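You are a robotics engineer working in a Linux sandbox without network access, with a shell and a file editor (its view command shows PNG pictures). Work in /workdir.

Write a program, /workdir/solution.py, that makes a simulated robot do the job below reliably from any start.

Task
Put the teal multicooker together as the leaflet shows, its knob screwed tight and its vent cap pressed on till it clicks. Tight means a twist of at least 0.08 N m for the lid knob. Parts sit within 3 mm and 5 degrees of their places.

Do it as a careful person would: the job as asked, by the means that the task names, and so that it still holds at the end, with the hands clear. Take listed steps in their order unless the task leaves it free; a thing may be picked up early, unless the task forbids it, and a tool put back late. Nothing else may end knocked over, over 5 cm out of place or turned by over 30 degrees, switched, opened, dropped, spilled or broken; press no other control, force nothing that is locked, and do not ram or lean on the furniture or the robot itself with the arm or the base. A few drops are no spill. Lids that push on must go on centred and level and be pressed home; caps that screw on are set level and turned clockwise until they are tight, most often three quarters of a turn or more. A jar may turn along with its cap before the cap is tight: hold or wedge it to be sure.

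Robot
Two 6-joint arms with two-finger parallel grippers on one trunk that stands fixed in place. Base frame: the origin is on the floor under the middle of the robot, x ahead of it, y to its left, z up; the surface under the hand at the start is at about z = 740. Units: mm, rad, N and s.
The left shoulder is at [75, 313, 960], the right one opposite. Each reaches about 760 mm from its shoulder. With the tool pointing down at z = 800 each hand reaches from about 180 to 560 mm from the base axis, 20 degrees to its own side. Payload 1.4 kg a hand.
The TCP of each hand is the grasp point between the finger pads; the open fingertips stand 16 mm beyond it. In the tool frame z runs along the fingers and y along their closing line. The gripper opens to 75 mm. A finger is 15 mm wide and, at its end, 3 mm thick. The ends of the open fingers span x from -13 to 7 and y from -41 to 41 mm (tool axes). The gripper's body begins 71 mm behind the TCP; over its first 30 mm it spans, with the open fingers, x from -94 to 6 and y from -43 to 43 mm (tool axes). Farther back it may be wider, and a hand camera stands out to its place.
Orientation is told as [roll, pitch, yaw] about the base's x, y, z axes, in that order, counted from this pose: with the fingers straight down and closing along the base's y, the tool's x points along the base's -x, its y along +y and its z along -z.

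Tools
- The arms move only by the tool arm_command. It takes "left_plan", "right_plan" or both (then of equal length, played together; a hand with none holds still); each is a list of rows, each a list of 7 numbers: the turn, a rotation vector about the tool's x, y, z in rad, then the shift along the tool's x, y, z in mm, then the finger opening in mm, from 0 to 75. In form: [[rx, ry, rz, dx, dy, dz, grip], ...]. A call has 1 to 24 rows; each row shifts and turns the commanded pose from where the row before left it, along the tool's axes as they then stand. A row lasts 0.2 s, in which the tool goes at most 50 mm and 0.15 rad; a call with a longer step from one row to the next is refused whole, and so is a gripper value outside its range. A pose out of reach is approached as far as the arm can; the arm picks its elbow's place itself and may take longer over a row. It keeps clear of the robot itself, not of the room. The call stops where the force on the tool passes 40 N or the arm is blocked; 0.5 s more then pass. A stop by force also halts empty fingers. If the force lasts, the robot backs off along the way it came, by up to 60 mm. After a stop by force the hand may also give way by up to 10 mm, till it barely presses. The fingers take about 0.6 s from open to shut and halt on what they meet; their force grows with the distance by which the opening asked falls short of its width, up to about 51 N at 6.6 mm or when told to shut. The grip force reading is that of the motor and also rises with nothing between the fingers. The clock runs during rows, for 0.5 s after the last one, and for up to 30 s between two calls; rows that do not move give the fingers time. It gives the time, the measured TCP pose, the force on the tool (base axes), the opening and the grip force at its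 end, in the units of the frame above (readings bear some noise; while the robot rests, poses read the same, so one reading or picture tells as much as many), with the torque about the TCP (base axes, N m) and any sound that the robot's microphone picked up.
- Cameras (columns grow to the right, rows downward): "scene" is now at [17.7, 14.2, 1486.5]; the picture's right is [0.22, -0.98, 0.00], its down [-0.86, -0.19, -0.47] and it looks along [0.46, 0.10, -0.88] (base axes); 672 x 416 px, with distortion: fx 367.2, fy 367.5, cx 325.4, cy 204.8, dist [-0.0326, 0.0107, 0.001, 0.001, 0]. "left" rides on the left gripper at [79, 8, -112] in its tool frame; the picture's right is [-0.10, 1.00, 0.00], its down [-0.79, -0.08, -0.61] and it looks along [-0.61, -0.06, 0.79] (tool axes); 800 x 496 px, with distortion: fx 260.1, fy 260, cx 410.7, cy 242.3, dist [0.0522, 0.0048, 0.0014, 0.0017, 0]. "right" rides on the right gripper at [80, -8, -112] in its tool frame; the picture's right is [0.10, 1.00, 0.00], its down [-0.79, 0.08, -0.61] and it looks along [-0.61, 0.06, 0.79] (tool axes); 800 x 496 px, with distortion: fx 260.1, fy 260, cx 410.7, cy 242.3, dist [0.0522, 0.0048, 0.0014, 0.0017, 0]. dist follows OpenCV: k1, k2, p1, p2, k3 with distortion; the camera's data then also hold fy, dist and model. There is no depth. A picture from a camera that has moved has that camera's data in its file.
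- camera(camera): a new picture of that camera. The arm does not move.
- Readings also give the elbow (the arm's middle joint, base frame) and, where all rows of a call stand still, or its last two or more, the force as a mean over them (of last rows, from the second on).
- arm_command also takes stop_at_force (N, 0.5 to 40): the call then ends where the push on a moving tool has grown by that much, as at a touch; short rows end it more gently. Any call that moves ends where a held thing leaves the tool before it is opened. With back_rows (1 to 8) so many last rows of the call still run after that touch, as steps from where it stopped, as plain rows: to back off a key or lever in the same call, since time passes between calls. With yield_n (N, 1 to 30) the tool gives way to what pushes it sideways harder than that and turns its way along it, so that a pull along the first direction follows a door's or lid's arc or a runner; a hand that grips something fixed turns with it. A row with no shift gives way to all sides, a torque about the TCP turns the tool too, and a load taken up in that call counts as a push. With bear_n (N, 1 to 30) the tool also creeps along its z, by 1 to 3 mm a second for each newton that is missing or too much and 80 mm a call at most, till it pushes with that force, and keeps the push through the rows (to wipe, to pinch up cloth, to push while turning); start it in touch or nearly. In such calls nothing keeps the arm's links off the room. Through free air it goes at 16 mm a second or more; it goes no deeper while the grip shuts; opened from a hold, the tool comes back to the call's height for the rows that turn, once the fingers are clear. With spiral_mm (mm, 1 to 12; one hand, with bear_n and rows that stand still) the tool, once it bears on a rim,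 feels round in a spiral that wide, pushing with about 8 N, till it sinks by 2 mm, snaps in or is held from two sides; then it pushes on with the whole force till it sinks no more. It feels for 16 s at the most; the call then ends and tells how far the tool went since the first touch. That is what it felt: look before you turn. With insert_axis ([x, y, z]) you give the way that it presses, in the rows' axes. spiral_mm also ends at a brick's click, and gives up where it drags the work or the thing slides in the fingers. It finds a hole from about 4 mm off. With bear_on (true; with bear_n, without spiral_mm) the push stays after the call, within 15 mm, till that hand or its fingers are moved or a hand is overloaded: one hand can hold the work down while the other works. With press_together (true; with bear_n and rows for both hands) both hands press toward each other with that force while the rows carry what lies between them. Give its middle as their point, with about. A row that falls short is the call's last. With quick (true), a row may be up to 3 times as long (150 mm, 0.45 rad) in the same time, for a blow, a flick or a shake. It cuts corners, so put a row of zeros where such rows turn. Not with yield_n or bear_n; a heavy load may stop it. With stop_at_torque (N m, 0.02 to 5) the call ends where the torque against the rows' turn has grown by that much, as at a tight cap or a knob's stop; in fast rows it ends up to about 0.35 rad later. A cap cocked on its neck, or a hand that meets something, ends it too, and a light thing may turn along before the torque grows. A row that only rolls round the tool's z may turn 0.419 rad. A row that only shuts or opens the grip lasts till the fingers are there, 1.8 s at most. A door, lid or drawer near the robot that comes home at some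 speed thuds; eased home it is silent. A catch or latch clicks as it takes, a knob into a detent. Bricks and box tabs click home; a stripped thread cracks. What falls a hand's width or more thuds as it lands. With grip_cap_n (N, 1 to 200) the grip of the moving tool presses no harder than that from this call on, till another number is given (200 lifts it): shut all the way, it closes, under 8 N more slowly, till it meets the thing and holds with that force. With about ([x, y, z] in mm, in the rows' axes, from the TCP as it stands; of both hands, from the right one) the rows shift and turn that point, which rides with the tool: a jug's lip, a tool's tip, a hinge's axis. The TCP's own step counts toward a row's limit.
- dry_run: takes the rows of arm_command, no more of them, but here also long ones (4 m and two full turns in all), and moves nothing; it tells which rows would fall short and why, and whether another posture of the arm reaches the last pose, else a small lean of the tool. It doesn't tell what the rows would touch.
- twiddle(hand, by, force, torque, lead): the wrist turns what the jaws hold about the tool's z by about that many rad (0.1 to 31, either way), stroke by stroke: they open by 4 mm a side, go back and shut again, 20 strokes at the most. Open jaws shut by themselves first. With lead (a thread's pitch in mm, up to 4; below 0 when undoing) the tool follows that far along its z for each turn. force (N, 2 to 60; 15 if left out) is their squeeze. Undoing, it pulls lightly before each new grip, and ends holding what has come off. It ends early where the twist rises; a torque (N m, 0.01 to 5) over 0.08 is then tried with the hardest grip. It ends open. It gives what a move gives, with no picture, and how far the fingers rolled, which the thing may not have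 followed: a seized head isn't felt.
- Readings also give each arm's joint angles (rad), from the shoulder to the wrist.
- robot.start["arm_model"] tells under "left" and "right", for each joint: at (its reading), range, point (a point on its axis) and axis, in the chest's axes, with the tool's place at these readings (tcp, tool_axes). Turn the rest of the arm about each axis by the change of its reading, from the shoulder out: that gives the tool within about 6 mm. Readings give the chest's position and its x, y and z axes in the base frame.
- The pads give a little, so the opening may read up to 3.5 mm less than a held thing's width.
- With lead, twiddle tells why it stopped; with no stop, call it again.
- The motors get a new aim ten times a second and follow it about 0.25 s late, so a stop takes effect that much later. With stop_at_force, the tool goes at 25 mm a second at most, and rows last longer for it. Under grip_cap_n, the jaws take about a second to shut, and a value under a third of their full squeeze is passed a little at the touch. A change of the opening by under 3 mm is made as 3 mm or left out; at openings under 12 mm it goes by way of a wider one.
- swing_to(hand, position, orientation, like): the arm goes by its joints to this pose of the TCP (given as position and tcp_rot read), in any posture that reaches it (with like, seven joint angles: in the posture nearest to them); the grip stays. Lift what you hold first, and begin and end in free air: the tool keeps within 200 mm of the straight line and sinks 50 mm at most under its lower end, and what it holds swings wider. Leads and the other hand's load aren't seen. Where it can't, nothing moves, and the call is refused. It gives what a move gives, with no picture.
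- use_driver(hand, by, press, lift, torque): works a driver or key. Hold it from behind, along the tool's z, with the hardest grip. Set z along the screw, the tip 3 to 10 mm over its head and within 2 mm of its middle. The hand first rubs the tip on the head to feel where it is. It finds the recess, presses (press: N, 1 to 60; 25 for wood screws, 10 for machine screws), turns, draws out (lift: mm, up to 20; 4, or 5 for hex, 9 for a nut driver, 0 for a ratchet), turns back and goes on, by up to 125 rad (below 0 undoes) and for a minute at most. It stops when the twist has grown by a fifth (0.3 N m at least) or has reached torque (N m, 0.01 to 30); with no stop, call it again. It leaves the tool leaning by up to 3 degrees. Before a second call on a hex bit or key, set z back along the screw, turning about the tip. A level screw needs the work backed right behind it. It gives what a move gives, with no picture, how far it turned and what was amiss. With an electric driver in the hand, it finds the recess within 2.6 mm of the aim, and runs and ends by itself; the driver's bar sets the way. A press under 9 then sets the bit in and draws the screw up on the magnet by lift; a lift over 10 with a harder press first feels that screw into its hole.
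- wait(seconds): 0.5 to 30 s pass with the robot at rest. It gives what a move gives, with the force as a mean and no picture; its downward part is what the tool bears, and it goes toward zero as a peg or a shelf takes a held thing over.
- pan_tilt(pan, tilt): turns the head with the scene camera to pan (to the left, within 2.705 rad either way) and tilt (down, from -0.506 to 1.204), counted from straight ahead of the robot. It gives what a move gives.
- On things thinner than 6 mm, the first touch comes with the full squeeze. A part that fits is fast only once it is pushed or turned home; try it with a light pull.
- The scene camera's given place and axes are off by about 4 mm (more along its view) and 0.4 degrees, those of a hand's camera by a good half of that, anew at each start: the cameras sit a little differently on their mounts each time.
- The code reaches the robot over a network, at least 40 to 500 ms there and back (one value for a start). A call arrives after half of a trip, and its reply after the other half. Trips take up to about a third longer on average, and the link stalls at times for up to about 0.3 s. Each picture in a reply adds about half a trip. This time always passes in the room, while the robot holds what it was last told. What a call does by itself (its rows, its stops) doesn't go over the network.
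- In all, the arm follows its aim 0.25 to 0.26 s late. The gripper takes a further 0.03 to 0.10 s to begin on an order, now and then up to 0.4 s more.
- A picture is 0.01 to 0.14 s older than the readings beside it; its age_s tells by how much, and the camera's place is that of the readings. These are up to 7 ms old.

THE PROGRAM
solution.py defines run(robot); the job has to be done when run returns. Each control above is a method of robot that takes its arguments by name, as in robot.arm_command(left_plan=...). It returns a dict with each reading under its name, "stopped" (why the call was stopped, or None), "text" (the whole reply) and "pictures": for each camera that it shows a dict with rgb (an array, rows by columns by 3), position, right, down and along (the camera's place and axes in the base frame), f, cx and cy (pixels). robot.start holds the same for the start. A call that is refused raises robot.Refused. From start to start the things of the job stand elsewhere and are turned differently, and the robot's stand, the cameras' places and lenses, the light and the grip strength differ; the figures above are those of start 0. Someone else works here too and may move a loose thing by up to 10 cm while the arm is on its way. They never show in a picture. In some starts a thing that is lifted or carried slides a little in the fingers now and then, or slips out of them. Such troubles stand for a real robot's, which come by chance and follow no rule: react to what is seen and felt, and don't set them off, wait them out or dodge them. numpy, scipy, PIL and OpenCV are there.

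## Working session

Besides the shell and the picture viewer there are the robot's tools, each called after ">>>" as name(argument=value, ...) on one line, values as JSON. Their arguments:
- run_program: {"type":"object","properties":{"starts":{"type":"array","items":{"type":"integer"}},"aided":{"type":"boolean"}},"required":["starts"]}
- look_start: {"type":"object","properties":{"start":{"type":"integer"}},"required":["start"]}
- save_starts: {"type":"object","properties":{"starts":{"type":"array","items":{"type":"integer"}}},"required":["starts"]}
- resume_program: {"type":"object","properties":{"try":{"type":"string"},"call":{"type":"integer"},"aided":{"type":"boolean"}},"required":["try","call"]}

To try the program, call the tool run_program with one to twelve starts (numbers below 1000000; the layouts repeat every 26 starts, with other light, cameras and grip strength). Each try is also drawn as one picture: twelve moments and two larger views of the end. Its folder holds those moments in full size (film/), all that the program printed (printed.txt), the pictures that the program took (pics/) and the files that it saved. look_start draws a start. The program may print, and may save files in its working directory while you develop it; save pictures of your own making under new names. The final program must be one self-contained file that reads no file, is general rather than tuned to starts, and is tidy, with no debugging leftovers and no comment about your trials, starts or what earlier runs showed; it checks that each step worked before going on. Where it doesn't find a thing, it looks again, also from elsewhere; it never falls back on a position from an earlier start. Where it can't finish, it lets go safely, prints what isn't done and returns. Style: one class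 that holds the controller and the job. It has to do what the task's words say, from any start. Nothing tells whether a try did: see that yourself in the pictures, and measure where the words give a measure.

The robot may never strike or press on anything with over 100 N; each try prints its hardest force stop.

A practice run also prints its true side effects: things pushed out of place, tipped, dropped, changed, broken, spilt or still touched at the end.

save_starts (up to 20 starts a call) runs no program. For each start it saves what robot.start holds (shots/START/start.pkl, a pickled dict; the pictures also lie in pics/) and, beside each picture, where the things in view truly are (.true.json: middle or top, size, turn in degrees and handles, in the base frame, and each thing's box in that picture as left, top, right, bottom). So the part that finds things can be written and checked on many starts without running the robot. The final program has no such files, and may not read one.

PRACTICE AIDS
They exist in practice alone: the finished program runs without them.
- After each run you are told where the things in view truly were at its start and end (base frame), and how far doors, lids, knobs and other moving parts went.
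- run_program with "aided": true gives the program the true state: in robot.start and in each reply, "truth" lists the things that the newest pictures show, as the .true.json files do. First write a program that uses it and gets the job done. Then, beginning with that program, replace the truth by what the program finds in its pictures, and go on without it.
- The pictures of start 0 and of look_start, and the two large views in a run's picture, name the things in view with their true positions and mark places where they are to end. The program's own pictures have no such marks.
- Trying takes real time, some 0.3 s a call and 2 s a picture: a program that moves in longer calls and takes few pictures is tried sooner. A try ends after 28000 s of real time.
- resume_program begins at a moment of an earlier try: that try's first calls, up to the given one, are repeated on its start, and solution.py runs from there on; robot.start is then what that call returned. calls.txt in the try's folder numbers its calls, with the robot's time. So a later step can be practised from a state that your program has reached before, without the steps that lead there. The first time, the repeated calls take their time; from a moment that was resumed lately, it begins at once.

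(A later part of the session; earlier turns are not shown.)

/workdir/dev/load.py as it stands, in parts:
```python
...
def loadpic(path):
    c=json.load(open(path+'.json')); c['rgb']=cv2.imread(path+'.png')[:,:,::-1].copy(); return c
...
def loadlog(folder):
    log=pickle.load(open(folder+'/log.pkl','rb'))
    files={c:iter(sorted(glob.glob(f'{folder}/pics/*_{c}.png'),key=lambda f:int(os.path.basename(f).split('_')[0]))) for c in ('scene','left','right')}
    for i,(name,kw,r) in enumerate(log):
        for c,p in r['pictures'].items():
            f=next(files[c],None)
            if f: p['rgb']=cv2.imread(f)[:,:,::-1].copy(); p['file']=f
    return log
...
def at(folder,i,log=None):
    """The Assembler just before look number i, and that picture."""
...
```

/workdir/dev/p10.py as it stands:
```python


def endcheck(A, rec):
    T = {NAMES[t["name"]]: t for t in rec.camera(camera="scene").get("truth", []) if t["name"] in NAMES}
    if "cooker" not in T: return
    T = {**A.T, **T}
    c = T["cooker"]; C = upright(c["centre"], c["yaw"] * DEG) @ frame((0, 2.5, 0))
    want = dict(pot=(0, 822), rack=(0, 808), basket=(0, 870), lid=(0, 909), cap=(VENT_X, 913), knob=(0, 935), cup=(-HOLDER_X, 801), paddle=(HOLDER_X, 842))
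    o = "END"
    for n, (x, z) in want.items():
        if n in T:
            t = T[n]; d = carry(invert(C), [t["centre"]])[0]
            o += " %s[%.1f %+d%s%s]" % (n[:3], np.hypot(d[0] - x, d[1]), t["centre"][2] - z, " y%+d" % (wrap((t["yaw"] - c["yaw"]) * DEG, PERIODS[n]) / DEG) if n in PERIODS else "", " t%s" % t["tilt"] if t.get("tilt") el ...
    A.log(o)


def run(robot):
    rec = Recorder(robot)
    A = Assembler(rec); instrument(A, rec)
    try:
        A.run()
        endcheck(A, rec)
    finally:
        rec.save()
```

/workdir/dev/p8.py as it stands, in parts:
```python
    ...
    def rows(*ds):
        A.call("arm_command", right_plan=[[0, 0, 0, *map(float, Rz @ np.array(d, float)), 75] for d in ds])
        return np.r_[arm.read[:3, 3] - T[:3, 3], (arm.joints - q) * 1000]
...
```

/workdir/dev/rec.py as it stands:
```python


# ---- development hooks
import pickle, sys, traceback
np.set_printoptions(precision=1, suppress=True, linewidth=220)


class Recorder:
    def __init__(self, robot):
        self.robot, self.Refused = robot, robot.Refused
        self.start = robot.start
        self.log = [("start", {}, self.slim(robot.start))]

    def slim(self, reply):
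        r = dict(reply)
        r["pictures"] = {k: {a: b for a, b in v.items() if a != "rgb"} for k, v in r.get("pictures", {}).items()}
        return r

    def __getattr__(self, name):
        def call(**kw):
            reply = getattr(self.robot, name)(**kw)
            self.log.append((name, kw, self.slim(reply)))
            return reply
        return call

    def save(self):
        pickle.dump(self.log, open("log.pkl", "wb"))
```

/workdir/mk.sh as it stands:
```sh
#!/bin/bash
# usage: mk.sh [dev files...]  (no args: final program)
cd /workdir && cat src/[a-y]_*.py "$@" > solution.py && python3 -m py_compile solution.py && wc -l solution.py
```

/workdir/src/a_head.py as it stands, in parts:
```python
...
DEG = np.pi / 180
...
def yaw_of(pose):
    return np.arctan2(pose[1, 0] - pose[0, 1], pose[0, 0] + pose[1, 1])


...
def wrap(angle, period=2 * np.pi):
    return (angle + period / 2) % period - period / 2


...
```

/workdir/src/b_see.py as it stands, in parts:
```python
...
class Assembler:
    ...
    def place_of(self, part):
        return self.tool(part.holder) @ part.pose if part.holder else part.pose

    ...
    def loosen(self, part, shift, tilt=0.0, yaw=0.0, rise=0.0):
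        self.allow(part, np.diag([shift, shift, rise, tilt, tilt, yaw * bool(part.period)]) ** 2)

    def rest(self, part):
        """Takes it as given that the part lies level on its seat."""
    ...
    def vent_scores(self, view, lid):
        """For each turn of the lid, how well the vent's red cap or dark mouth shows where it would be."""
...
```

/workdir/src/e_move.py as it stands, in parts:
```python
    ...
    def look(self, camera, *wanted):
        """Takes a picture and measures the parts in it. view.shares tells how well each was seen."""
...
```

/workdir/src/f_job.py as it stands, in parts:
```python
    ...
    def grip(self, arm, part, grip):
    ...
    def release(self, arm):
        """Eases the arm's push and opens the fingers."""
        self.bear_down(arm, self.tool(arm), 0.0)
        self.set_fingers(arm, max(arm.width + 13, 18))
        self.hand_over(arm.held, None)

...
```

>>> run_program(starts=[2001,2002,2003,2004,2005,2006,2007,2008,2009,2010,2011,2012], aided=false)

```text
start 2001: the program ran to its end; ended at 761 s after 526 calls; force stops 0; side effects: none; picture: runs/040_start2001/film.png
truly, at the start (base frame, mm): mini multicooker middle [431.0, 85.0, 792.0], turned -100.0 degrees; inner pot middle [380.0, 308.0, 782.0], turned -89.0 degrees; steam rack middle [550.0, -175.0, 765.0], turned 94.0 degrees; steamer basket middle [558.0, 436.0, 763.0], turned 81.0 degrees; steel lid middle [334.0, -167.0, 763.0], turned -170.0 degrees; drip cup middle [433.0, 442.0, 766.0], turned -173.0 degrees; rice paddle middle [504.0, 317.0, 807.0], turned -48.0 degrees; vent cap middle [563.0, 170.0, 749.0], turned -2.0 degrees; lid knob middle [553.0, -273.0, 755.0], turned 87.0 degrees; rice cooker cord middle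 [604.0, 738.0, 922.0]
truly, at the end (base frame, mm): mini multicooker middle [431.0, 85.0, 792.0], turned -100.0 degrees; inner pot middle [433.0, 85.0, 822.0], turned -176.0 degrees; steamer basket middle [433.0, 85.0, 870.0], turned 22.0 degrees; steel lid middle [433.0, 87.0, 909.0], turned -100.0 degrees; drip cup middle [452.0, 187.0, 801.0], turned 80.0 degrees; rice paddle middle [416.0, -17.0, 842.0], turned -100.0 degrees; vent cap middle [425.0, 44.0, 913.0], turned -14.0 degrees; lid knob middle [433.0, 87.0, 935.0], turned 137.0 degrees
Setback: the pot isn't where it was.
The multicooker is together.

start 2002: the program ran to its end; ended at 800 s after 551 calls; force stops 0; side effects: none; picture: runs/040_start2002/film.png
truly, at the start (base frame, mm): mini multicooker middle [416.0, 121.0, 792.0], turned -3.0 degrees; inner pot middle [370.0, 354.0, 782.0], turned -100.0 degrees; steam rack middle [579.0, -87.0, 765.0], turned -85.0 degrees; steamer basket middle [560.0, 358.0, 763.0], turned -98.0 degrees; steel lid middle [369.0, -225.0, 763.0], turned 4.0 degrees; drip cup middle [535.0, 501.0, 766.0], turned -135.0 degrees; rice paddle middle [420.0, 481.0, 807.0], turned -163.0 degrees; vent cap middle [545.0, -249.0, 749.0], turned 138.0 degrees; lid knob middle [391.0, -70.0, 755.0], turned 120.0 degrees; rice cooker plug middle [574.0, 770.0, 963.0], turned 90.0 degrees
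truly, at the end (base frame, mm): mini multicooker middle [395.0, 118.0, 792.0], turned -62.0 degrees; inner pot middle [397.0, 119.0, 822.0], turned -167.0 degrees; steamer basket middle [397.0, 120.0, 870.0], turned -166.0 degrees; steel lid middle [397.0, 119.0, 909.0], turned -61.0 degrees; drip cup middle [349.0, 210.0, 801.0], turned 118.0 degrees; rice paddle middle [448.0, 28.0, 842.0], turned 119.0 degrees; vent cap middle [418.0, 82.0, 913.0], turned -162.0 degrees; lid knob middle [397.0, 119.0, 935.0], turned 137.0 degrees
Setback: the cooker slipped out of the fingers.
Setback: the paddle isn't where it was.
The multicooker is together.

start 2003: the program ran to its end; ended at 918 s after 512 calls; force stops 0; side effects: none; picture: runs/040_start2003/film.png
truly, at the start (base frame, mm): mini multicooker middle [500.0, 148.0, 792.0], turned 4.0 degrees; inner pot middle [425.0, 359.0, 782.0], turned -77.0 degrees; steam rack middle [635.0, -114.0, 765.0], turned -106.0 degrees; steamer basket middle [619.0, 361.0, 763.0], turned -35.0 degrees; steel lid middle [461.0, -156.0, 763.0], turned -16.0 degrees; drip cup middle [375.0, 493.0, 766.0], turned -80.0 degrees; rice paddle middle [443.0, 542.0, 807.0], turned 55.0 degrees; vent cap middle [680.0, 1.0, 749.0], turned 158.0 degrees; lid knob middle [514.0, -349.0, 755.0], turned -16.0 degrees
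truly, at the end (base frame, mm): mini multicooker middle [413.0, 163.0, 792.0], turned 44.0 degrees; inner pot middle [410.0, 165.0, 822.0], turned -94.0 degrees; steamer basket middle [411.0, 166.0, 870.0], turned -93.0 degrees; steel lid middle [412.0, 166.0, 909.0], turned 44.0 degrees; drip cup middle [336.0, 94.0, 801.0], turned -47.0 degrees; rice paddle middle [487.0, 236.0, 842.0], turned 43.0 degrees; vent cap middle [443.0, 196.0, 913.0], turned 172.0 degrees; lid knob middle [412.0, 166.0, 935.0], turned 43.0 degrees
The multicooker is together.

start 2004: the program ran to its end; ended at 803 s after 511 calls; force stops 0; side effects: none; picture: runs/040_start2004/film.png
truly, at the start (base frame, mm): mini multicooker middle [387.0, 113.0, 792.0], turned 103.0 degrees; inner pot middle [364.0, 380.0, 782.0], turned -87.0 degrees; steam rack middle [581.0, 27.0, 765.0], turned -179.0 degrees; steamer basket middle [573.0, 352.0, 763.0], turned -89.0 degrees; steel lid middle [354.0, -171.0, 763.0], turned -17.0 degrees; drip cup middle [504.0, 500.0, 766.0], turned -60.0 degrees; rice paddle middle [363.0, 546.0, 807.0], turned 37.0 degrees; vent cap middle [508.0, -81.0, 749.0], turned 34.0 degrees; lid knob middle [550.0, -196.0, 755.0], turned -1.0 degrees; rice cooker plug middle [574.0, 770.0, 963.0], turned 90.0 degrees
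truly, at the end (base frame, mm): mini multicooker middle [387.0, 113.0, 792.0], turned 103.0 degrees; inner pot middle [384.0, 113.0, 822.0], turned -152.0 degrees; steamer basket middle [385.0, 113.0, 870.0], turned -151.0 degrees; steel lid middle [385.0, 114.0, 909.0], turned 104.0 degrees; drip cup middle [409.0, 12.0, 801.0], turned -76.0 degrees; rice paddle middle [361.0, 214.0, 842.0], turned 104.0 degrees; vent cap middle [374.0, 156.0, 913.0], turned 76.0 degrees; lid knob middle [385.0, 114.0, 935.0], turned 28.0 degrees
Setback: the rack isn't where it was.
The multicooker is together.

start 2005: the program ran to its end; ended at 898 s after 585 calls; force stops 0; side effects: none; picture: runs/040_start2005/film.png
truly, at the start (base frame, mm): mini multicooker middle [525.0, 34.0, 792.0], turned -7.0 degrees; inner pot middle [431.0, 326.0, 782.0], turned 97.0 degrees; steam rack middle [618.0, -186.0, 765.0], turned -41.0 degrees; steamer basket middle [614.0, 289.0, 763.0], turned -124.0 degrees; steel lid middle [441.0, -186.0, 763.0], turned 176.0 degrees; drip cup middle [376.0, 202.0, 766.0], turned 64.0 degrees; rice paddle middle [471.0, 470.0, 807.0], turned 150.0 degrees; vent cap middle [579.0, -347.0, 749.0], turned 103.0 degrees; lid knob middle [523.0, -334.0, 755.0], turned -32.0 degrees
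truly, at the end (base frame, mm): mini multicooker middle [422.0, 54.0, 792.0], turned 59.0 degrees; inner pot middle [419.0, 55.0, 822.0], turned 33.0 degrees; steamer basket middle [419.0, 54.0, 870.0], turned -150.0 degrees; steel lid middle [420.0, 53.0, 909.0], turned 59.0 degrees; drip cup middle [366.0, -33.0, 801.0], turned 59.0 degrees; rice paddle middle [473.0, 144.0, 842.0], turned 58.0 degrees; vent cap middle [442.0, 90.0, 913.0], turned 131.0 degrees; lid knob middle [420.0, 53.0, 935.0], turned 13.0 degrees
Setback: the cooker slipped out of the fingers.
Setback: the basket isn't where it was.
The multicooker is together.

start 2006: the program ran to its end; ended at 846 s after 509 calls; force stops 0; side effects: none; picture: runs/040_start2006/film.png
truly, at the start (base frame, mm): mini multicooker middle [474.0, 136.0, 792.0], turned -10.0 degrees; inner pot middle [377.0, 372.0, 782.0], turned 8.0 degrees; steam rack middle [565.0, -176.0, 765.0], turned 76.0 degrees; steamer basket middle [559.0, 350.0, 763.0], turned -81.0 degrees; steel lid middle [371.0, -120.0, 763.0], turned 97.0 degrees; drip cup middle [438.0, 559.0, 766.0], turned 102.0 degrees; rice paddle middle [522.0, 559.0, 807.0], turned -94.0 degrees; vent cap middle [446.0, -258.0, 749.0], turned 84.0 degrees; lid knob middle [511.0, -332.0, 755.0], turned 2.0 degrees; rice cooker plug middle [574.0, 770.0, 963.0], turned 90.0 degrees
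truly, at the end (base frame, mm): mini multicooker middle [364.0, 136.0, 792.0], turned -61.0 degrees; inner pot middle [367.0, 138.0, 822.0], turned -8.0 degrees; steamer basket middle [366.0, 139.0, 870.0], turned -137.0 degrees; steel lid middle [365.0, 139.0, 909.0], turned -61.0 degrees; drip cup middle [316.0, 228.0, 801.0], turned 29.0 degrees; rice paddle middle [417.0, 46.0, 842.0], turned -61.0 degrees; vent cap middle [385.0, 101.0, 913.0], turned 128.0 degrees; lid knob middle [365.0, 139.0, 935.0], turned 61.0 degrees
Setback: the rack isn't where it was.
The multicooker is together.

start 2007: the program ran to its end; ended at 923 s after 524 calls; force stops 0; side effects: none; picture: runs/040_start2007/film.png
truly, at the start (base frame, mm): mini multicooker middle [441.0, -10.0, 792.0], turned 174.0 degrees; inner pot middle [325.0, 348.0, 782.0], turned -74.0 degrees; steam rack middle [532.0, -295.0, 765.0], turned -105.0 degrees; steamer basket middle [520.0, 246.0, 763.0], turned -103.0 degrees; steel lid middle [346.0, -301.0, 763.0], turned -42.0 degrees; drip cup middle [396.0, 189.0, 766.0], turned 121.0 degrees; rice paddle middle [498.0, 371.0, 807.0], turned 46.0 degrees; vent cap middle [554.0, -431.0, 749.0], turned -113.0 degrees; lid knob middle [444.0, -441.0, 755.0], turned 52.0 degrees; rice cooker cord middle [604.0, 638.0, 922.0]; leaflet middle [736.0, -270.0, 873.0], turned 90.0 degrees
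truly, at the end (base frame, mm): mini multicooker middle [334.0, 46.0, 792.0], turned 120.0 degrees; inner pot middle [331.0, 44.0, 822.0], turned 178.0 degrees; steamer basket middle [331.0, 43.0, 870.0], turned -164.0 degrees; steel lid middle [331.0, 44.0, 909.0], turned 120.0 degrees; drip cup middle [384.0, -46.0, 801.0], turned -150.0 degrees; rice paddle middle [280.0, 135.0, 842.0], turned 120.0 degrees; vent cap middle [310.0, 82.0, 913.0], turned -55.0 degrees; lid knob middle [331.0, 44.0, 935.0], turned 111.0 degrees
The multicooker is together.

start 2008: the program ran to its end; ended at 1001 s after 511 calls; force stops 0; side effects: none; picture: runs/040_start2008/film.png
truly, at the start (base frame, mm): mini multicooker middle [396.0, 50.0, 792.0], turned -58.0 degrees; inner pot middle [310.0, 351.0, 782.0], turned -176.0 degrees; steam rack middle [538.0, -189.0, 765.0], turned -101.0 degrees; steamer basket middle [557.0, 305.0, 763.0], turned 92.0 degrees; steel lid middle [410.0, -375.0, 763.0], turned -128.0 degrees; drip cup middle [428.0, 472.0, 766.0], turned -67.0 degrees; rice paddle middle [613.0, 99.0, 807.0], turned 126.0 degrees; vent cap middle [432.0, -159.0, 749.0], turned 140.0 degrees; lid knob middle [590.0, -329.0, 755.0], turned 128.0 degrees; rice cooker cord middle [604.0, 688.0, 922.0]
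truly, at the end (base frame, mm): mini multicooker middle [350.0, 106.0, 792.0], turned -75.0 degrees; inner pot middle [351.0, 107.0, 822.0], turned 96.0 degrees; steamer basket middle [351.0, 107.0, 870.0], turned 34.0 degrees; steel lid middle [352.0, 107.0, 909.0], turned -75.0 degrees; drip cup middle [325.0, 207.0, 801.0], turned -164.0 degrees; rice paddle middle [380.0, 8.0, 842.0], turned 105.0 degrees; vent cap middle [363.0, 65.0, 913.0], turned 166.0 degrees; lid knob middle [352.0, 107.0, 935.0], turned -171.0 degrees
The multicooker is together.

start 2009: the program ran to its end; ended at 1124 s after 802 calls; force stops 0; side effects: none; picture: runs/040_start2009/film.png
truly, at the start (base frame, mm): mini multicooker middle [464.0, 65.0, 792.0], turned 5.0 degrees; inner pot middle [362.0, 343.0, 782.0], turned 99.0 degrees; steam rack middle [541.0, -244.0, 765.0], turned -86.0 degrees; steamer basket middle [538.0, 285.0, 763.0], turned -96.0 degrees; steel lid middle [351.0, -169.0, 763.0], turned 27.0 degrees; drip cup middle [579.0, 417.0, 766.0], turned 154.0 degrees; rice paddle middle [494.0, 432.0, 807.0], turned -149.0 degrees; vent cap middle [379.0, -333.0, 749.0], turned -29.0 degrees; lid knob middle [482.0, -101.0, 755.0], turned -20.0 degrees; rice cooker plug middle [524.0, 670.0, 963.0], turned 90.0 degrees; rice cooker cord middle [604.0, 688.0, 922.0]
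truly, at the end (base frame, mm): mini multicooker middle [348.0, 110.0, 792.0], turned -75.0 degrees; inner pot middle [350.0, 111.0, 822.0], turned 86.0 degrees; steamer basket middle [350.0, 110.0, 870.0], turned -113.0 degrees; steel lid middle [351.0, 109.0, 909.0], turned -82.0 degrees; drip cup middle [579.0, 417.0, 766.0], turned 154.0 degrees; rice paddle middle [494.0, 432.0, 807.0], turned -149.0 degrees; vent cap middle [397.0, 278.0, 749.0], turned -81.0 degrees; lid knob middle [482.0, -101.0, 755.0], turned -20.0 degrees
Setback: the cap didn't go in.
Setback: the cap didn't go in.
Setback: the cap didn't go in.
Setback: the cap didn't go in.
Setback: the cap didn't go in.
Setback: the cap didn't go in.
Setback: the cap didn't go in.
Not done: putting the cap in its place, pressing the cap on, putting the knob in its place, screwing the knob tight, setting the lid straight, putting the cup in its place, putting the paddle in its place, checking the whole.

start 2010: the program ran to its end; ended at 961 s after 582 calls; force stops 0; side effects: none; picture: runs/040_start2010/film.png
truly, at the start (base frame, mm): mini multicooker middle [510.0, 110.0, 792.0], turned -92.0 degrees; inner pot middle [405.0, 363.0, 782.0], turned 143.0 degrees; steam rack middle [592.0, -111.0, 765.0], turned 69.0 degrees; steamer basket middle [579.0, 340.0, 763.0], turned -90.0 degrees; steel lid middle [381.0, -158.0, 763.0], turned -94.0 degrees; drip cup middle [504.0, 507.0, 766.0], turned 40.0 degrees; rice paddle middle [396.0, 548.0, 807.0], turned 48.0 degrees; vent cap middle [459.0, -291.0, 749.0], turned 135.0 degrees; lid knob middle [618.0, -243.0, 755.0], turned 91.0 degrees
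truly, at the end (base frame, mm): mini multicooker middle [364.0, 136.0, 792.0], turned -74.0 degrees; inner pot middle [367.0, 137.0, 822.0], turned 72.0 degrees; steamer basket middle [366.0, 137.0, 870.0], turned 163.0 degrees; steel lid middle [366.0, 136.0, 909.0], turned -75.0 degrees; drip cup middle [338.0, 236.0, 801.0], turned -74.0 degrees; rice paddle middle [396.0, 36.0, 842.0], turned 106.0 degrees; vent cap middle [378.0, 94.0, 913.0], turned -166.0 degrees; lid knob middle [366.0, 136.0, 935.0], turned 151.0 degrees
Setback: the pot isn't where it was.
The multicooker is together.

start 2011: the program ran to its end; ended at 859 s after 528 calls; force stops 0; side effects: none; picture: runs/040_start2011/film.png
truly, at the start (base frame, mm): mini multicooker middle [426.0, 110.0, 792.0], turned -99.0 degrees; inner pot middle [442.0, 365.0, 782.0], turned -94.0 degrees; steam rack middle [486.0, -323.0, 765.0], turned 107.0 degrees; steamer basket middle [334.0, 524.0, 763.0], turned 180.0 degrees; steel lid middle [472.0, -165.0, 763.0], turned 92.0 degrees; drip cup middle [559.0, 445.0, 766.0], turned 137.0 degrees; rice paddle middle [448.0, 470.0, 807.0], turned 104.0 degrees; vent cap middle [598.0, -235.0, 749.0], turned 147.0 degrees; lid knob middle [295.0, -275.0, 755.0], turned 25.0 degrees
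truly, at the end (base frame, mm): mini multicooker middle [426.0, 110.0, 792.0], turned -99.0 degrees; inner pot middle [429.0, 109.0, 822.0], turned -161.0 degrees; steamer basket middle [428.0, 109.0, 870.0], turned 54.0 degrees; steel lid middle [428.0, 110.0, 909.0], turned -99.0 degrees; drip cup middle [445.0, 213.0, 801.0], turned -9.0 degrees; rice paddle middle [414.0, 8.0, 842.0], turned 80.0 degrees; vent cap middle [421.0, 68.0, 913.0], turned -164.0 degrees; lid knob middle [428.0, 110.0, 935.0], turned 76.0 degrees
The multicooker is together.

start 2012: the program ran to its end; ended at 1267 s after 736 calls; force stops 0; side effects: none; picture: runs/040_start2012/film.png
truly, at the start (base frame, mm): mini multicooker middle [569.0, 119.0, 792.0], turned -85.0 degrees; inner pot middle [366.0, 197.0, 782.0], turned -123.0 degrees; steam rack middle [594.0, -101.0, 765.0], turned -83.0 degrees; steamer basket middle [531.0, 399.0, 763.0], turned -71.0 degrees; steel lid middle [386.0, -114.0, 763.0], turned -97.0 degrees; drip cup middle [680.0, 503.0, 766.0], turned 133.0 degrees; rice paddle middle [419.0, 526.0, 807.0], turned -137.0 degrees; vent cap middle [516.0, -198.0, 749.0], turned 86.0 degrees; lid knob middle [479.0, -252.0, 755.0], turned 64.0 degrees
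truly, at the end (base frame, mm): mini multicooker middle [486.0, 86.0, 792.0], turned 90.0 degrees; inner pot middle [483.0, 85.0, 822.0], turned -108.0 degrees; steamer basket middle [483.0, 86.0, 870.0], turned -97.0 degrees; steel lid middle [482.0, 86.0, 909.0], turned 91.0 degrees; drip cup middle [484.0, -18.0, 801.0], turned 90.0 degrees; rice paddle middle [483.0, 189.0, 842.0], turned 90.0 degrees; vent cap middle [481.0, 129.0, 913.0], turned 98.0 degrees; lid knob middle [482.0, 86.0, 935.0], turned 108.0 degrees
Setback: the cup can't be found.
Setback: the cup can't be found.
The multicooker is together.
```

```bash
cd /workdir; ls runs/040_start2009 | head; ls runs/040_start2009/pics | wc -l; sed -n 185,260p runs/040_start2009/calls.txt | awk '{printf "%s | ", $0} END {print ""}' | cut -c1-2500; head -c 600 runs/040_start2009/pics/$(ls runs/040_start2009/pics | grep json | sed -n 40p)
```

```text
calls.txt
film
film.png
pics
printed.txt
solution.py
352
185 341.2 s arm_command | 186 342.3 s arm_command | 187 343.3 s arm_command | 188 344.5 s arm_command | 189 345.7 s arm_command | 190 346.9 s arm_command | 191 347.9 s arm_command | 192 348.2 s camera | 193 349.9 s arm_command | 194 351.4 s arm_command | 195 353.2 s arm_command | 196 353.6 s camera | 197 358.8 s arm_command | 198 359.1 s camera | 199 359.7 s camera | 200 364.7 s arm_command | 201 365.0 s camera | 202 366.6 s arm_command | 203 367.6 s arm_command | 204 367.9 s camera | 205 369.4 s arm_command | 206 369.8 s camera | 207 371.1 s arm_command | 208 372.5 s arm_command | 209 372.8 s camera | 210 374.3 s arm_command | 211 374.6 s camera | 212 380.6 s arm_command | 213 380.9 s camera | 214 383.0 s arm_command | 215 383.2 s camera | 216 385.1 s arm_command | 217 386.1 s arm_command | 218 387.4 s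 arm_command | 219 388.4 s arm_command | 220 389.6 s arm_command | 221 390.8 s arm_command | 222 391.1 s camera | 223 393.1 s arm_command | 224 394.1 s arm_command | 225 395.1 s arm_command | 226 396.3 s arm_command | 227 397.5 s arm_command | 228 398.7 s arm_command | 229 399.0 s camera | 230 401.1 s arm_command | 231 402.1 s arm_command | 232 403.1 s arm_command | 233 404.1 s arm_command | 234 405.1 s arm_command | 235 406.1 s arm_command | 236 407.1 s arm_command | 237 408.1 s arm_command | 238 409.3 s arm_command | 239 410.3 s arm_command | 240 411.6 s arm_command | 241 413.0 s arm_command | 242 414.0 s arm_command | 243 414.4 s camera | 244 416.2 s arm_command | 245 417.2 s arm_command | 246 418.2 s arm_command | 247 419.4 s arm_command | 248 420.4 s arm_command | 249 421.7 s arm_command | 250 422.9 s arm_command | 251 423.9 s arm_command | 252 424.2 s camera | 253 426.1 s arm_command | 254 427.1 s arm_command | 255 428.2 s arm_command | 256 429.2 s arm_command | 257 430.4 s arm_command | 258 431.7 s arm_command | 259 432.9 s arm_command | 260 433.9 s arm_command | 
{"position": [429.4, 310.8, 903.5], "right": [0.7777, 0.6285, 0.0025], "down": [0.4481, -0.5573, 0.6991], "along": [0.4409, -0.5426, -0.715], "f": 260.1, "cx": 410.7, "cy": 242.3, "fy": 260.0, "dist": [0.0522, 0.0048, 0.0014, 0.0017, 0], "model": "radial", "age_s": 0.052}
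```

View /workdir/runs/040_start2009/film.png

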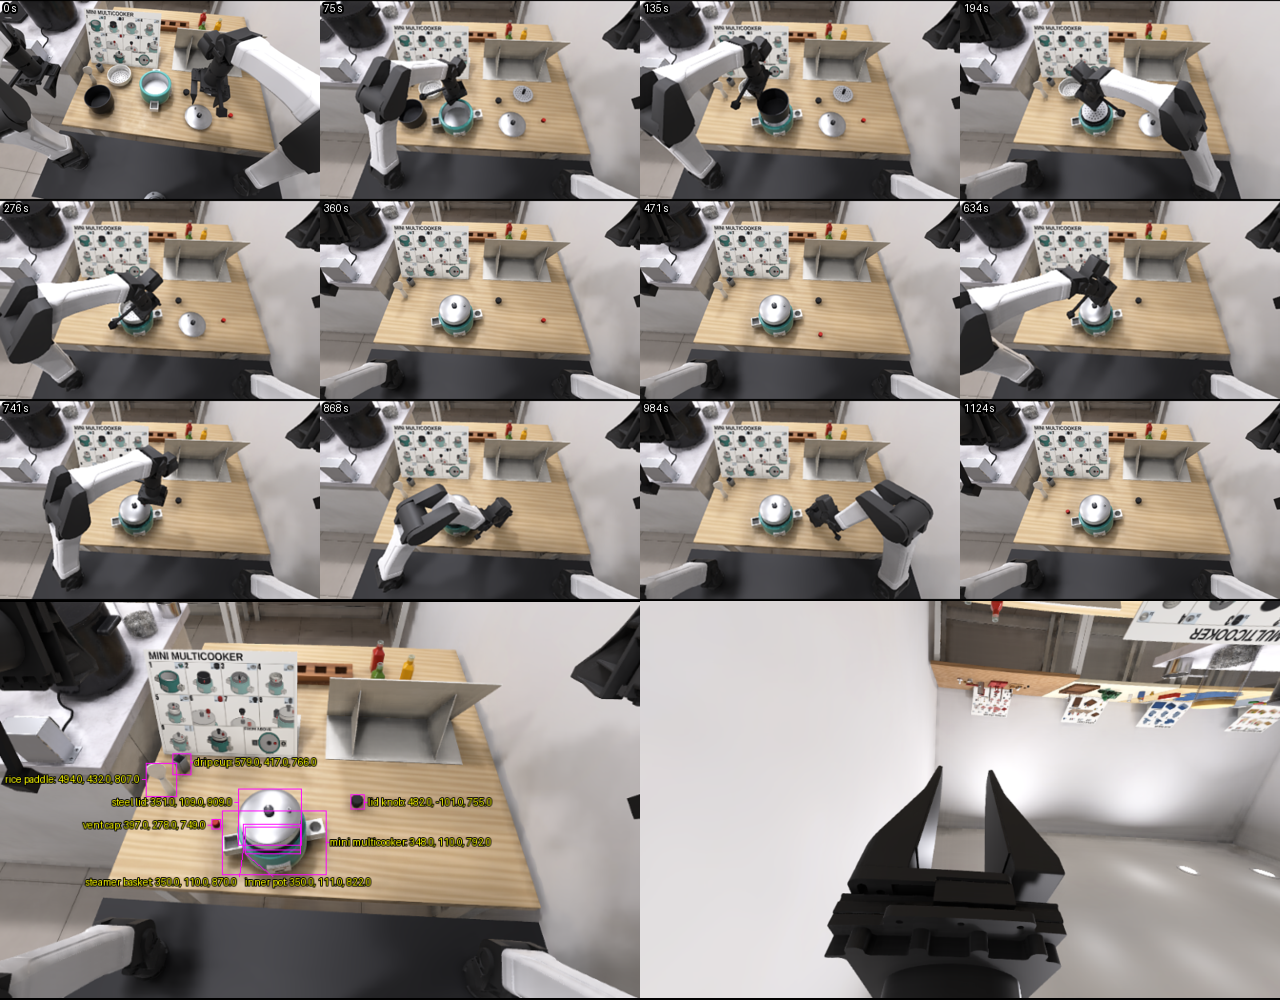

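```bash
cd /workdir
./mk.sh dev/rec.py dev/dbg.py dev/p10.py
```

```text
2087 solution.py
```

>>> run_program(starts=[2009,2012], aided=true)

```text
start 2009: the program ran to its end; ended at 914 s after 511 calls; force stops 0; side effects: none; picture: runs/041_start2009/film.png
truly, at the start (base frame, mm): mini multicooker middle [464.0, 65.0, 792.0], turned 5.0 degrees; inner pot middle [362.0, 343.0, 782.0], turned 99.0 degrees; steam rack middle [541.0, -244.0, 765.0], turned -86.0 degrees; steamer basket middle [538.0, 285.0, 763.0], turned -96.0 degrees; steel lid middle [351.0, -169.0, 763.0], turned 27.0 degrees; drip cup middle [579.0, 417.0, 766.0], turned 154.0 degrees; rice paddle middle [494.0, 432.0, 807.0], turned -149.0 degrees; vent cap middle [379.0, -333.0, 749.0], turned -29.0 degrees; lid knob middle [482.0, -101.0, 755.0], turned -20.0 degrees; rice cooker plug middle [524.0, 670.0, 963.0], turned 90.0 degrees; rice cooker cord middle [604.0, 688.0, 922.0]
truly, at the end (base frame, mm): mini multicooker middle [347.0, 109.0, 792.0], turned -76.0 degrees; inner pot middle [349.0, 109.0, 822.0], turned 66.0 degrees; steamer basket middle [349.0, 110.0, 870.0], turned -141.0 degrees; steel lid middle [348.0, 110.0, 909.0], turned -76.0 degrees; drip cup middle [324.0, 210.0, 801.0], turned 14.0 degrees; rice paddle middle [375.0, 9.0, 842.0], turned 104.0 degrees; vent cap middle [359.0, 69.0, 913.0], turned 32.0 degrees; lid knob middle [348.0, 110.0, 935.0], turned 11.0 degrees
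The multicooker is together.

start 2012: the program ran to its end; ended at 1233 s after 705 calls; force stops 0; side effects: none; picture: runs/041_start2012/film.png
truly, at the start (base frame, mm): mini multicooker middle [569.0, 119.0, 792.0], turned -85.0 degrees; inner pot middle [366.0, 197.0, 782.0], turned -123.0 degrees; steam rack middle [594.0, -101.0, 765.0], turned -83.0 degrees; steamer basket middle [531.0, 399.0, 763.0], turned -71.0 degrees; steel lid middle [386.0, -114.0, 763.0], turned -97.0 degrees; drip cup middle [680.0, 503.0, 766.0], turned 133.0 degrees; rice paddle middle [419.0, 526.0, 807.0], turned -137.0 degrees; vent cap middle [516.0, -198.0, 749.0], turned 86.0 degrees; lid knob middle [479.0, -252.0, 755.0], turned 64.0 degrees
truly, at the end (base frame, mm): mini multicooker middle [487.0, 87.0, 792.0], turned 90.0 degrees; inner pot middle [485.0, 86.0, 822.0], turned -110.0 degrees; steamer basket middle [484.0, 87.0, 870.0], turned -121.0 degrees; steel lid middle [483.0, 87.0, 909.0], turned 90.0 degrees; drip cup middle [486.0, -16.0, 801.0], turned 91.0 degrees; rice paddle middle [485.0, 191.0, 842.0], turned 90.0 degrees; vent cap middle [483.0, 130.0, 913.0], turned 99.0 degrees; lid knob middle [483.0, 87.0, 935.0], turned 95.0 degrees
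Setback: the cup can't be found.
Setback: the cup can't be found.
The multicooker is together.
```

```bash
cd /workdir; grep camera runs/040_start2009/calls.txt | awk '{print $1}' | tr '\n' ' ' | cut -c1-420; echo; ls runs/040_start2009/pics | grep png | tr '\n' ' ' | cut -c1-1500
```

```text
4 6 9 11 13 16 19 29 31 32 34 36 38 40 43 45 47 58 62 64 65 67 69 72 74 77 80 83 93 99 101 102 104 107 109 111 114 124 126 128 131 133 135 138 140 142 149 155 157 158 160 163 166 168 170 172 175 178 181 192 196 198 199 201 204 206 209 211 213 215 222 229 243 252 262 276 285 288 291 294 296 298 301 303 305 314 322 329 341 348 357 366 369 371 374 376 378 381 383 385 393 400 408 414 424 433 442 445 447 450 452 456 458 4

000_left.png 000_right.png 000_scene.png 005_scene.png 008_left.png 011_left.png 014_left.png 016_left.png 020_left.png 024_left.png 036_left.png 039_scene.png 040_scene.png 042_left.png 045_left.png 047_left.png 049_left.png 053_left.png 056_left.png 058_left.png 071_left.png 075_left.png 078_scene.png 079_scene.png 081_right.png 083_right.png 087_right.png 089_right.png 092_right.png 096_right.png 099_right.png 110_right.png 117_right.png 119_scene.png 120_scene.png 122_left.png 125_left.png 127_left.png 130_left.png 133_left.png 144_left.png 146_scene.png 148_left.png 151_left.png 153_left.png 155_left.png 159_left.png 161_left.png 163_left.png 171_left.png 177_left.png 179_scene.png 180_scene.png 182_right.png 185_scene.png 188_right.png 190_right.png 192_right.png 194_right.png 198_right.png 201_right.png 204_right.png 216_right.png 220_right.png 223_scene.png 224_scene.png 226_right.png 229_right.png 231_right.png 234_right.png 236_right.png 239_right.png 241_right.png 248_right.png 255_right.png 270_right.png 280_right.png 290_right.png 305_right.png 314_right.png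 318_scene.png 321_left.png 324_left.png 326_left.png 328_left.png 331_left.png 333_left.png 335_left.png 345_left.png 353_left.png 360_left.png 373_left.png 380_left.png 390_left.png 399_left.png 402_scene.png 404_left.png 407_left.png 409_left.png 411_left.png 414_left.png 416_left.png 418_left.png 427_left.png 434_left.png 442_left.png 448_left.png 459_left.png 468_left.png 477_left.png 481_scene.png 483_le
```

```bash
cd /workdir; python3 - <<'EOF'
import cv2,numpy as np
P='runs/040_start2009/pics/'
ims=[]
for n in ['188_right','190_right','192_right','194_right','198_right','201_right','204_right','216_right','220_right','239_right','241_right','248_right']:
    im=cv2.imread(P+n+'.png')[40:400,200:620]
    cv2.putText(im,n,(4,16),0,0.55,(0,0,255),2); ims.append(im)
cv2.imwrite('v.png',np.vstack([np.hstack(ims[i:i+4]) for i in range(0,12,4)]))
EOF
```

```text
(no output)
```

View /workdir/v.png

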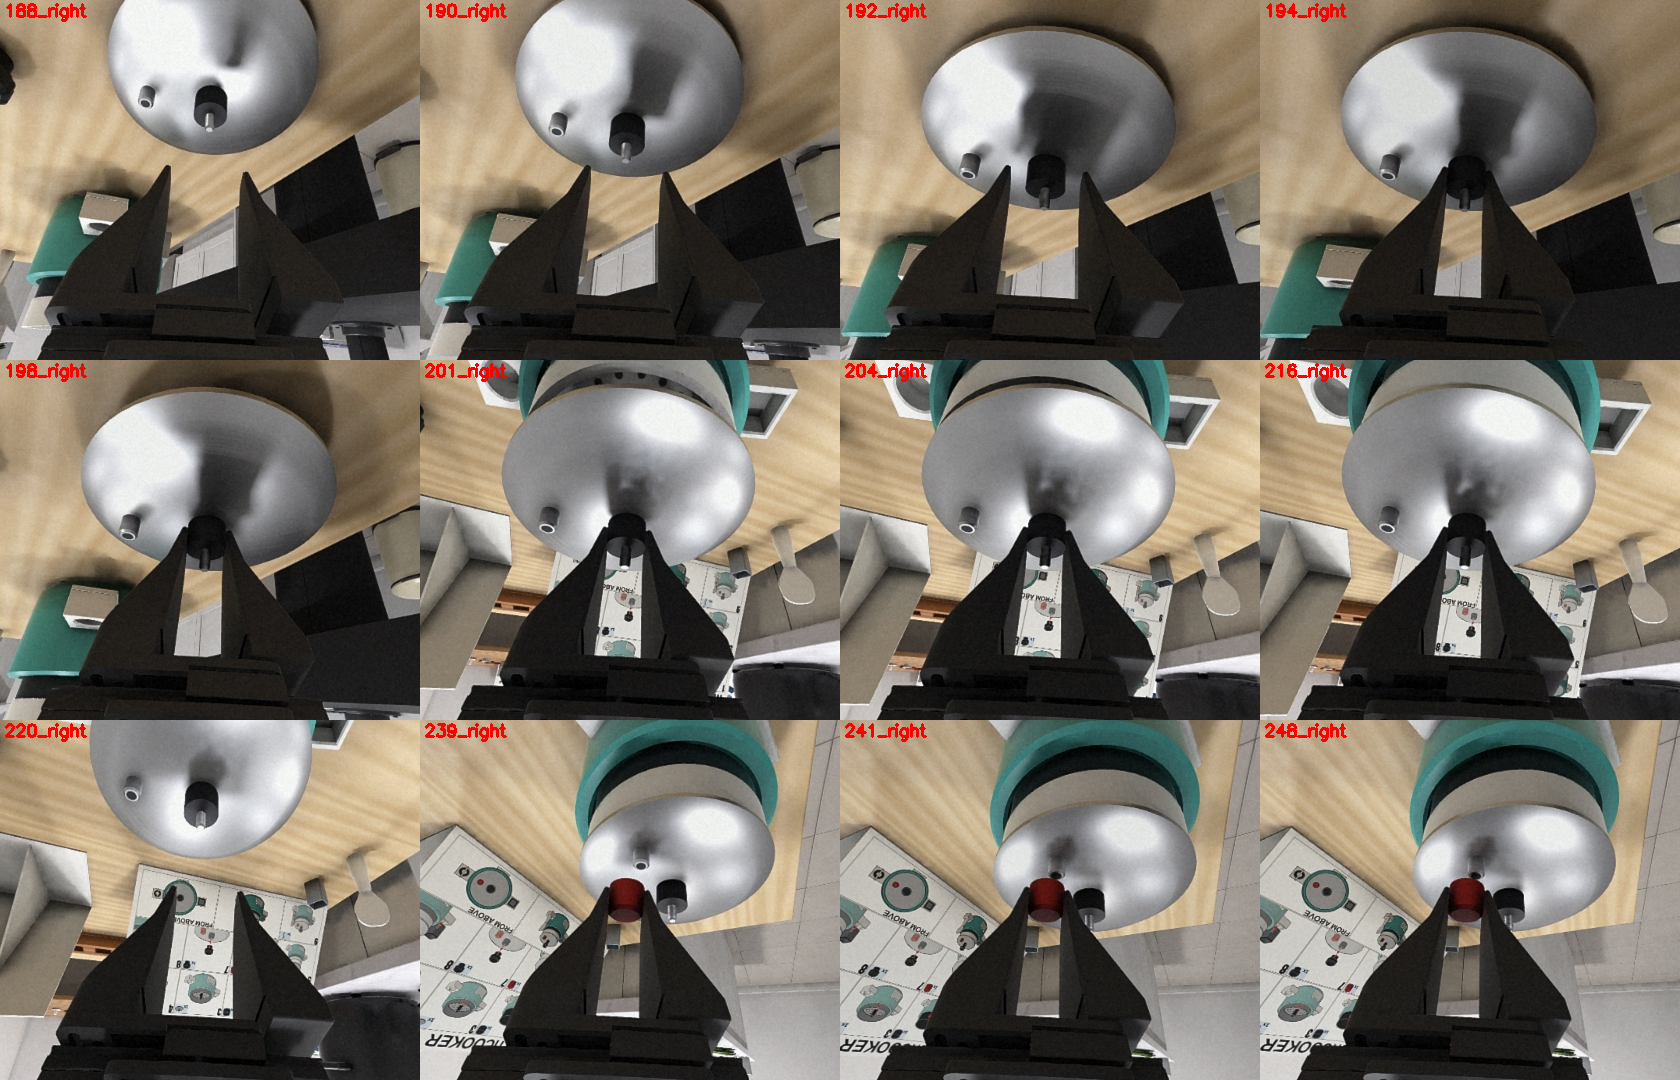

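```bash
cd /workdir; grep -nE "TAKE (lid|cap)|look right" runs/041_start2009/trace.txt | sed -n '/TAKE lid/,$p' | sed -E 's/ +/ /g' | cut -c1-200 | head -16; cat > dev/t39.py <<'EOF'
exec(open('/workdir/dev/load.py').read())
f='runs/041_start2009'; L=open(f+'/trace.txt').read().split('\n')
k0=next(k for k,l in enumerate(L) if 'TAKE lid' in l); i=int(next(l for l in L[k0:] if ' look ' in l).split()[0])
log=loadlog(f); A,v=at(f,i,log); lid=A.parts['lid']
for n in ['182_right','185_scene','188_right','190_right','192_right']:
    pic=loadpic('runs/040_start2009/pics/'+n); cam=n.split('_')[1]
    A.robot.camera=lambda camera:{'pictures':{camera:pic}}
    if cam=='scene':
        A.arms['right'].joints=A.PARKED; v=A.look('scene')
    else: v=A.look(cam,lid)
    s,y=A.vent_scores(v,lid); o=np.argsort(-s)[:6]
    print(n,'share',v.shares['lid'],'yaw %.1f sd %.1f'%(yaw_of(lid.pose)/DEG,np.sqrt(A.cover[lid.rows[5],lid.rows[5]])/DEG),lid.aimed,'peaks',wrap(y[o])/DEG,s[o])
EOF
python3 dev/t39.py
```

```text
161:140 TAKE lid right cost 2.0 heading 105 kind 0 tilt 24 spot None yaw 0 t 94
163:142 look right lid0.91 coo0.37 kno0.98 cup0.83 | lid [ 352.8 -169. 740. ] ERR [ 1.8 -0. -0. ] ttilt 0 dyaw 0
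165:145 TAKE lid right cost 3.1 heading 90 kind 0 tilt 24 spot None yaw 0 t 95
167:148 look right lid0.91 coo0.74 kno0.92 cup0.83 | lid [ 352.7 -168.9 740. ] ERR [ 1.7 0.1 -0. ] ttilt 0 dyaw 0
170:151 look right lid0.91 kno0.86 cup0.88 | lid [ 352.7 -168.9 740. ] ERR [ 1.7 0.1 -0. ] ttilt 0 dyaw 0
172:153 look right lid0.79 kno0.93 cup0.81 | lid [ 352.7 -168.9 740. ] ERR [ 1.7 0.1 -0. ] ttilt 0 dyaw 0
174:155 look right lid0.75 kno0.91 cup0.83 | lid [ 352.7 -168.9 739.9] inhand [10.6 -0.3 35.3] [ 0.1 -0.1 0.1] ERR [ 1.7 0. -0.1] ttilt 0 dyaw 0
177:158 look right lid0.74 kno0.88 cup0.82 | lid [ 350.8 -169. 758.9] inhand [10.6 -0.3 35.3] [ 0.1 -0.1 0.1] ERR [ 1.1 -0. -0.1] ttilt 1 dyaw 0
180:161 look right coo0.82 lid0.76 bas0.95 pad0.89 cup0.88 kno0.99 | lid [346. 111.9 919.3] off [-4.4 0.8 33.2] tilt 1.1 yaw 0.3 inhand [10.4 -0.4 35.5] [ 0. -0.3 0.1] ERR [2.1 0.5 1.3] ttilt 1 dyaw 0
183:164 look right coo0.82 lid0.80 bas0.99 pad0.92 cup0.88 kno0.99 | lid [348.3 112.5 899.4] off [-2.2 1.5 13.2] tilt 0.3 yaw 0.1 inhand [10.5 -0.4 35.4] [ 0.1 -0.2 0.1] ERR [2.4 0.5 0.4] ttilt 0 dyaw
193:174 look right coo0.79 lid0.80 bas0.99 pad0.89 cup0.85 kno0.99 | lid [349. 110.5 887. ] off [-1.4 -0.5 0.8] tilt 0.3 yaw 0.2 inhand [10.5 -0.4 35.4] [ 0. -0.3 0.1] ERR [2.1 0.5 1. ] ttilt 0 dyaw 0
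197:178 look right coo0.85 lid0.95 pad0.93 cup0.93 kno0.90 | cooker [351.1 110.4 740. ] ERR [1.6 0.8 2.4] ttilt 0 dyaw -0 | basket [349.7 111.2 847.3] off [-0.9 0.4 0.2] tilt 0.1 yaw 0.0 ERR [2.8 1.2 
200:181 TAKE cap right cost 2.0 heading 0 kind 0 tilt 24 spot None yaw 135 t 100
202:183 look right cap0.98 kno1.00 | cap [ 380.6 -333.4 740. ] ERR [ 1.6 -0.4 -0.1] ttilt 0
204:185 look right cap0.98 kno0.97 | cap [ 380.6 -333.4 740. ] ERR [ 1.6 -0.4 -0.1] ttilt 0
207:188 look right cap0.93 kno0.95 | cap [ 380.6 -333.5 740. ] ERR [ 1.6 -0.5 -0.1] ttilt 0
182_right share 0.917456600165985 yaw 27.2 sd 0.5 True peaks [ 0. -1.  1. -2.  2. 66.] [6.3 5.2 3.7 1.  0.8 0.4]
185_scene share 0.8569836402446058 yaw 27.1 sd 0.5 True peaks [-1.  0. -2.  1. -3.  2.] [2.  2.  1.8 1.8 1.  0.7]
188_right share 0.9092834702610608 yaw 27.1 sd 0.4 True peaks [  0.  -1.   1.   2. -18.   3.] [6.2 4.2 3.6 1.  0.7 0.6]
190_right share 0.9132867806735774 yaw 27.2 sd 0.4 True peaks [  0.  -1.   1.  -2. -21.   2.] [6.4 5.1 4.6 0.5 0.5 0.4]
192_right share 0.7972865989540064 yaw 27.2 sd 0.4 True peaks [  0.   1.  -1.   2.  -2. 170.] [6.3 5.2 4.  1.7 0.9 0.3]
```

```bash
cd /workdir; cat > dev/t39.py <<'EOF'
exec(open('/workdir/dev/load.py').read())
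f='runs/041_start2009'; L=open(f+'/trace.txt').read().split('\n')
k0=next(k for k,l in enumerate(L) if 'TAKE lid' in l); i=int(next(l for l in L[k0:] if ' look ' in l).split()[0])
log=loadlog(f); A,v=at(f,i,log); lid=A.parts['lid']; cooker=A.parts['cooker']; arm=A.arms['right']; cap=A.parts['cap']
A.set_fingers=lambda *a:None; A.watch=lambda *a:None; A.bear_down=lambda *a:None
A.loosen(cooker,1.5,yaw=1*DEG); ims=[]
for n in ['182_right','185_scene','188_right','190_right','192_right','GRIP','194_right','198_right','201_right','204_right','216_right','LETGO','220_right','223_scene','224_scene','226_right','229_right','231_right','GRIPCAP','234_right','236_right','239_right','241_right','248_right','255_right']:
    if n=='GRIP': arm.gap=21; A.grip(arm,lid,lid.grips[0]); continue
    if n=='GRIPCAP': arm.gap=19; A.grip(arm,cap,cap.grips[0]); continue
    if n=='LETGO':
        A.release(arm); arm.gap=34; A.loosen(A.parts['basket'],0.5); A.loosen(lid,1.0,tilt=3*DEG,yaw=1.5*DEG,rise=3.0); A.rest(lid); lid.seated=True; continue
    pic=loadpic('runs/040_start2009/pics/'+n); cam=n.split('_')[1]; k=int(n[:3])
    A.robot.camera=lambda camera:{'pictures':{camera:pic}}
    if cam=='scene':
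        A.arms['right'].joints=A.PARKED; v=A.look('scene')
    else:
        arm.skew*=0
        v=A.look(cam,*([lid] if k<200 else [lid,cooker,A.parts['basket']] if k<222 else [cap] if k<238 else [cap,cooker,lid]))
    s,y=A.vent_scores(v,lid); o=np.argsort(-s)[:4]
    print(n,'share %.2f'%(v.shares.get('lid') or 0),'yaw %.1f sd %.1f'%(yaw_of(A.place_of(lid))/DEG,np.sqrt(A.cover[lid.rows[5],lid.rows[5]])/DEG),'cooker %.1f'%(yaw_of(cooker.pose)/DEG),'peaks',wrap(y[o])/DEG,s[o])
EOF
python3 dev/t39.py
```

```text
182_right share 0.92 yaw 27.2 sd 0.5 cooker -76.1 peaks [ 0. -1.  1. -2.] [6.3 5.1 3.7 1. ]
185_scene share 0.86 yaw 27.1 sd 0.5 cooker -75.9 peaks [ 0. -1. -2.  1.] [2.1 2.  1.8 1.7]
188_right share 0.92 yaw 27.1 sd 0.4 cooker -75.5 peaks [ 0. -1.  1.  2.] [6.2 4.2 3.7 1.1]
190_right share 0.91 yaw 27.1 sd 0.4 cooker -75.5 peaks [ 0. -1.  1. -2.] [6.4 5.1 4.6 0.5]
192_right share 0.80 yaw 27.2 sd 0.4 cooker -75.5 peaks [ 0.  1. -1.  2.] [6.3 5.2 4.1 1.7]
194_right share 0.79 yaw 27.3 sd 0.6 cooker -75.5 peaks [ 1.  0.  2. -1.] [6.  5.9 2.8 2.8]
198_right share 0.77 yaw 27.3 sd 0.4 cooker -75.5 peaks [ 0.  1. -1.  2.] [6.  5.1 3.9 1.8]
201_right share 0.71 yaw -74.7 sd 0.5 cooker -75.5 peaks [ -8.  -7.  -6. -31.] [6.5 6.4 3.  2.1]
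204_right share 0.74 yaw -75.2 sd 0.5 cooker -75.5 peaks [ -7.  -6.  -8. -30.] [6.6 5.9 4.8 1.6]
216_right share 0.74 yaw -75.5 sd 0.6 cooker -75.5 peaks [ -7.  -6.  -5. 146.] [6.5 6.4 3.4 1.9]
220_right share 0.85 yaw -75.1 sd 0.8 cooker -75.5 peaks [ -7.  -8.  -6. -23.] [6.7 5.1 3.9 1.4]
223_scene share 0.85 yaw -75.0 sd 0.8 cooker -75.5 peaks [ -7. -17. -18.  -8.] [2.  1.9 1.8 1.5]
224_scene share 0.84 yaw -74.9 sd 0.8 cooker -75.5 peaks [ -7.  -8. -18. -17.] [1.9 1.8 1.7 1.7]
226_right share 0.00 yaw -74.9 sd 0.8 cooker -75.5 peaks [0. 1. 2. 3.] [0. 0. 0. 0.]
229_right share 0.00 yaw -74.9 sd 0.8 cooker -75.5 peaks [0. 1. 2. 3.] [0. 0. 0. 0.]
231_right share 0.00 yaw -75.0 sd 0.8 cooker -75.5 peaks [0. 1. 2. 3.] [0. 0. 0. 0.]
234_right share 0.00 yaw -75.0 sd 0.8 cooker -75.5 peaks [0. 1. 2. 3.] [0. 0. 0. 0.]
236_right share 0.00 yaw -75.0 sd 0.8 cooker -75.5 peaks [0. 1. 2. 3.] [0. 0. 0. 0.]
239_right share 0.82 yaw -74.8 sd 0.8 cooker -75.5 peaks [-7. -8. -6. -9.] [7.  5.3 3.1 1.5]
241_right share 0.83 yaw -74.9 sd 0.7 cooker -75.4 peaks [-7. -8. -5. -6.] [4.2 3.3 3.  2.9]
248_right share 0.81 yaw -75.0 sd 0.6 cooker -75.4 peaks [-6. -7. -5. -8.] [4.7 3.9 3.4 2.8]
255_right share 0.86 yaw -75.1 sd 0.6 cooker -75.3 peaks [-7. -6. -5. -8.] [3.9 3.4 3.3 2.4]
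```

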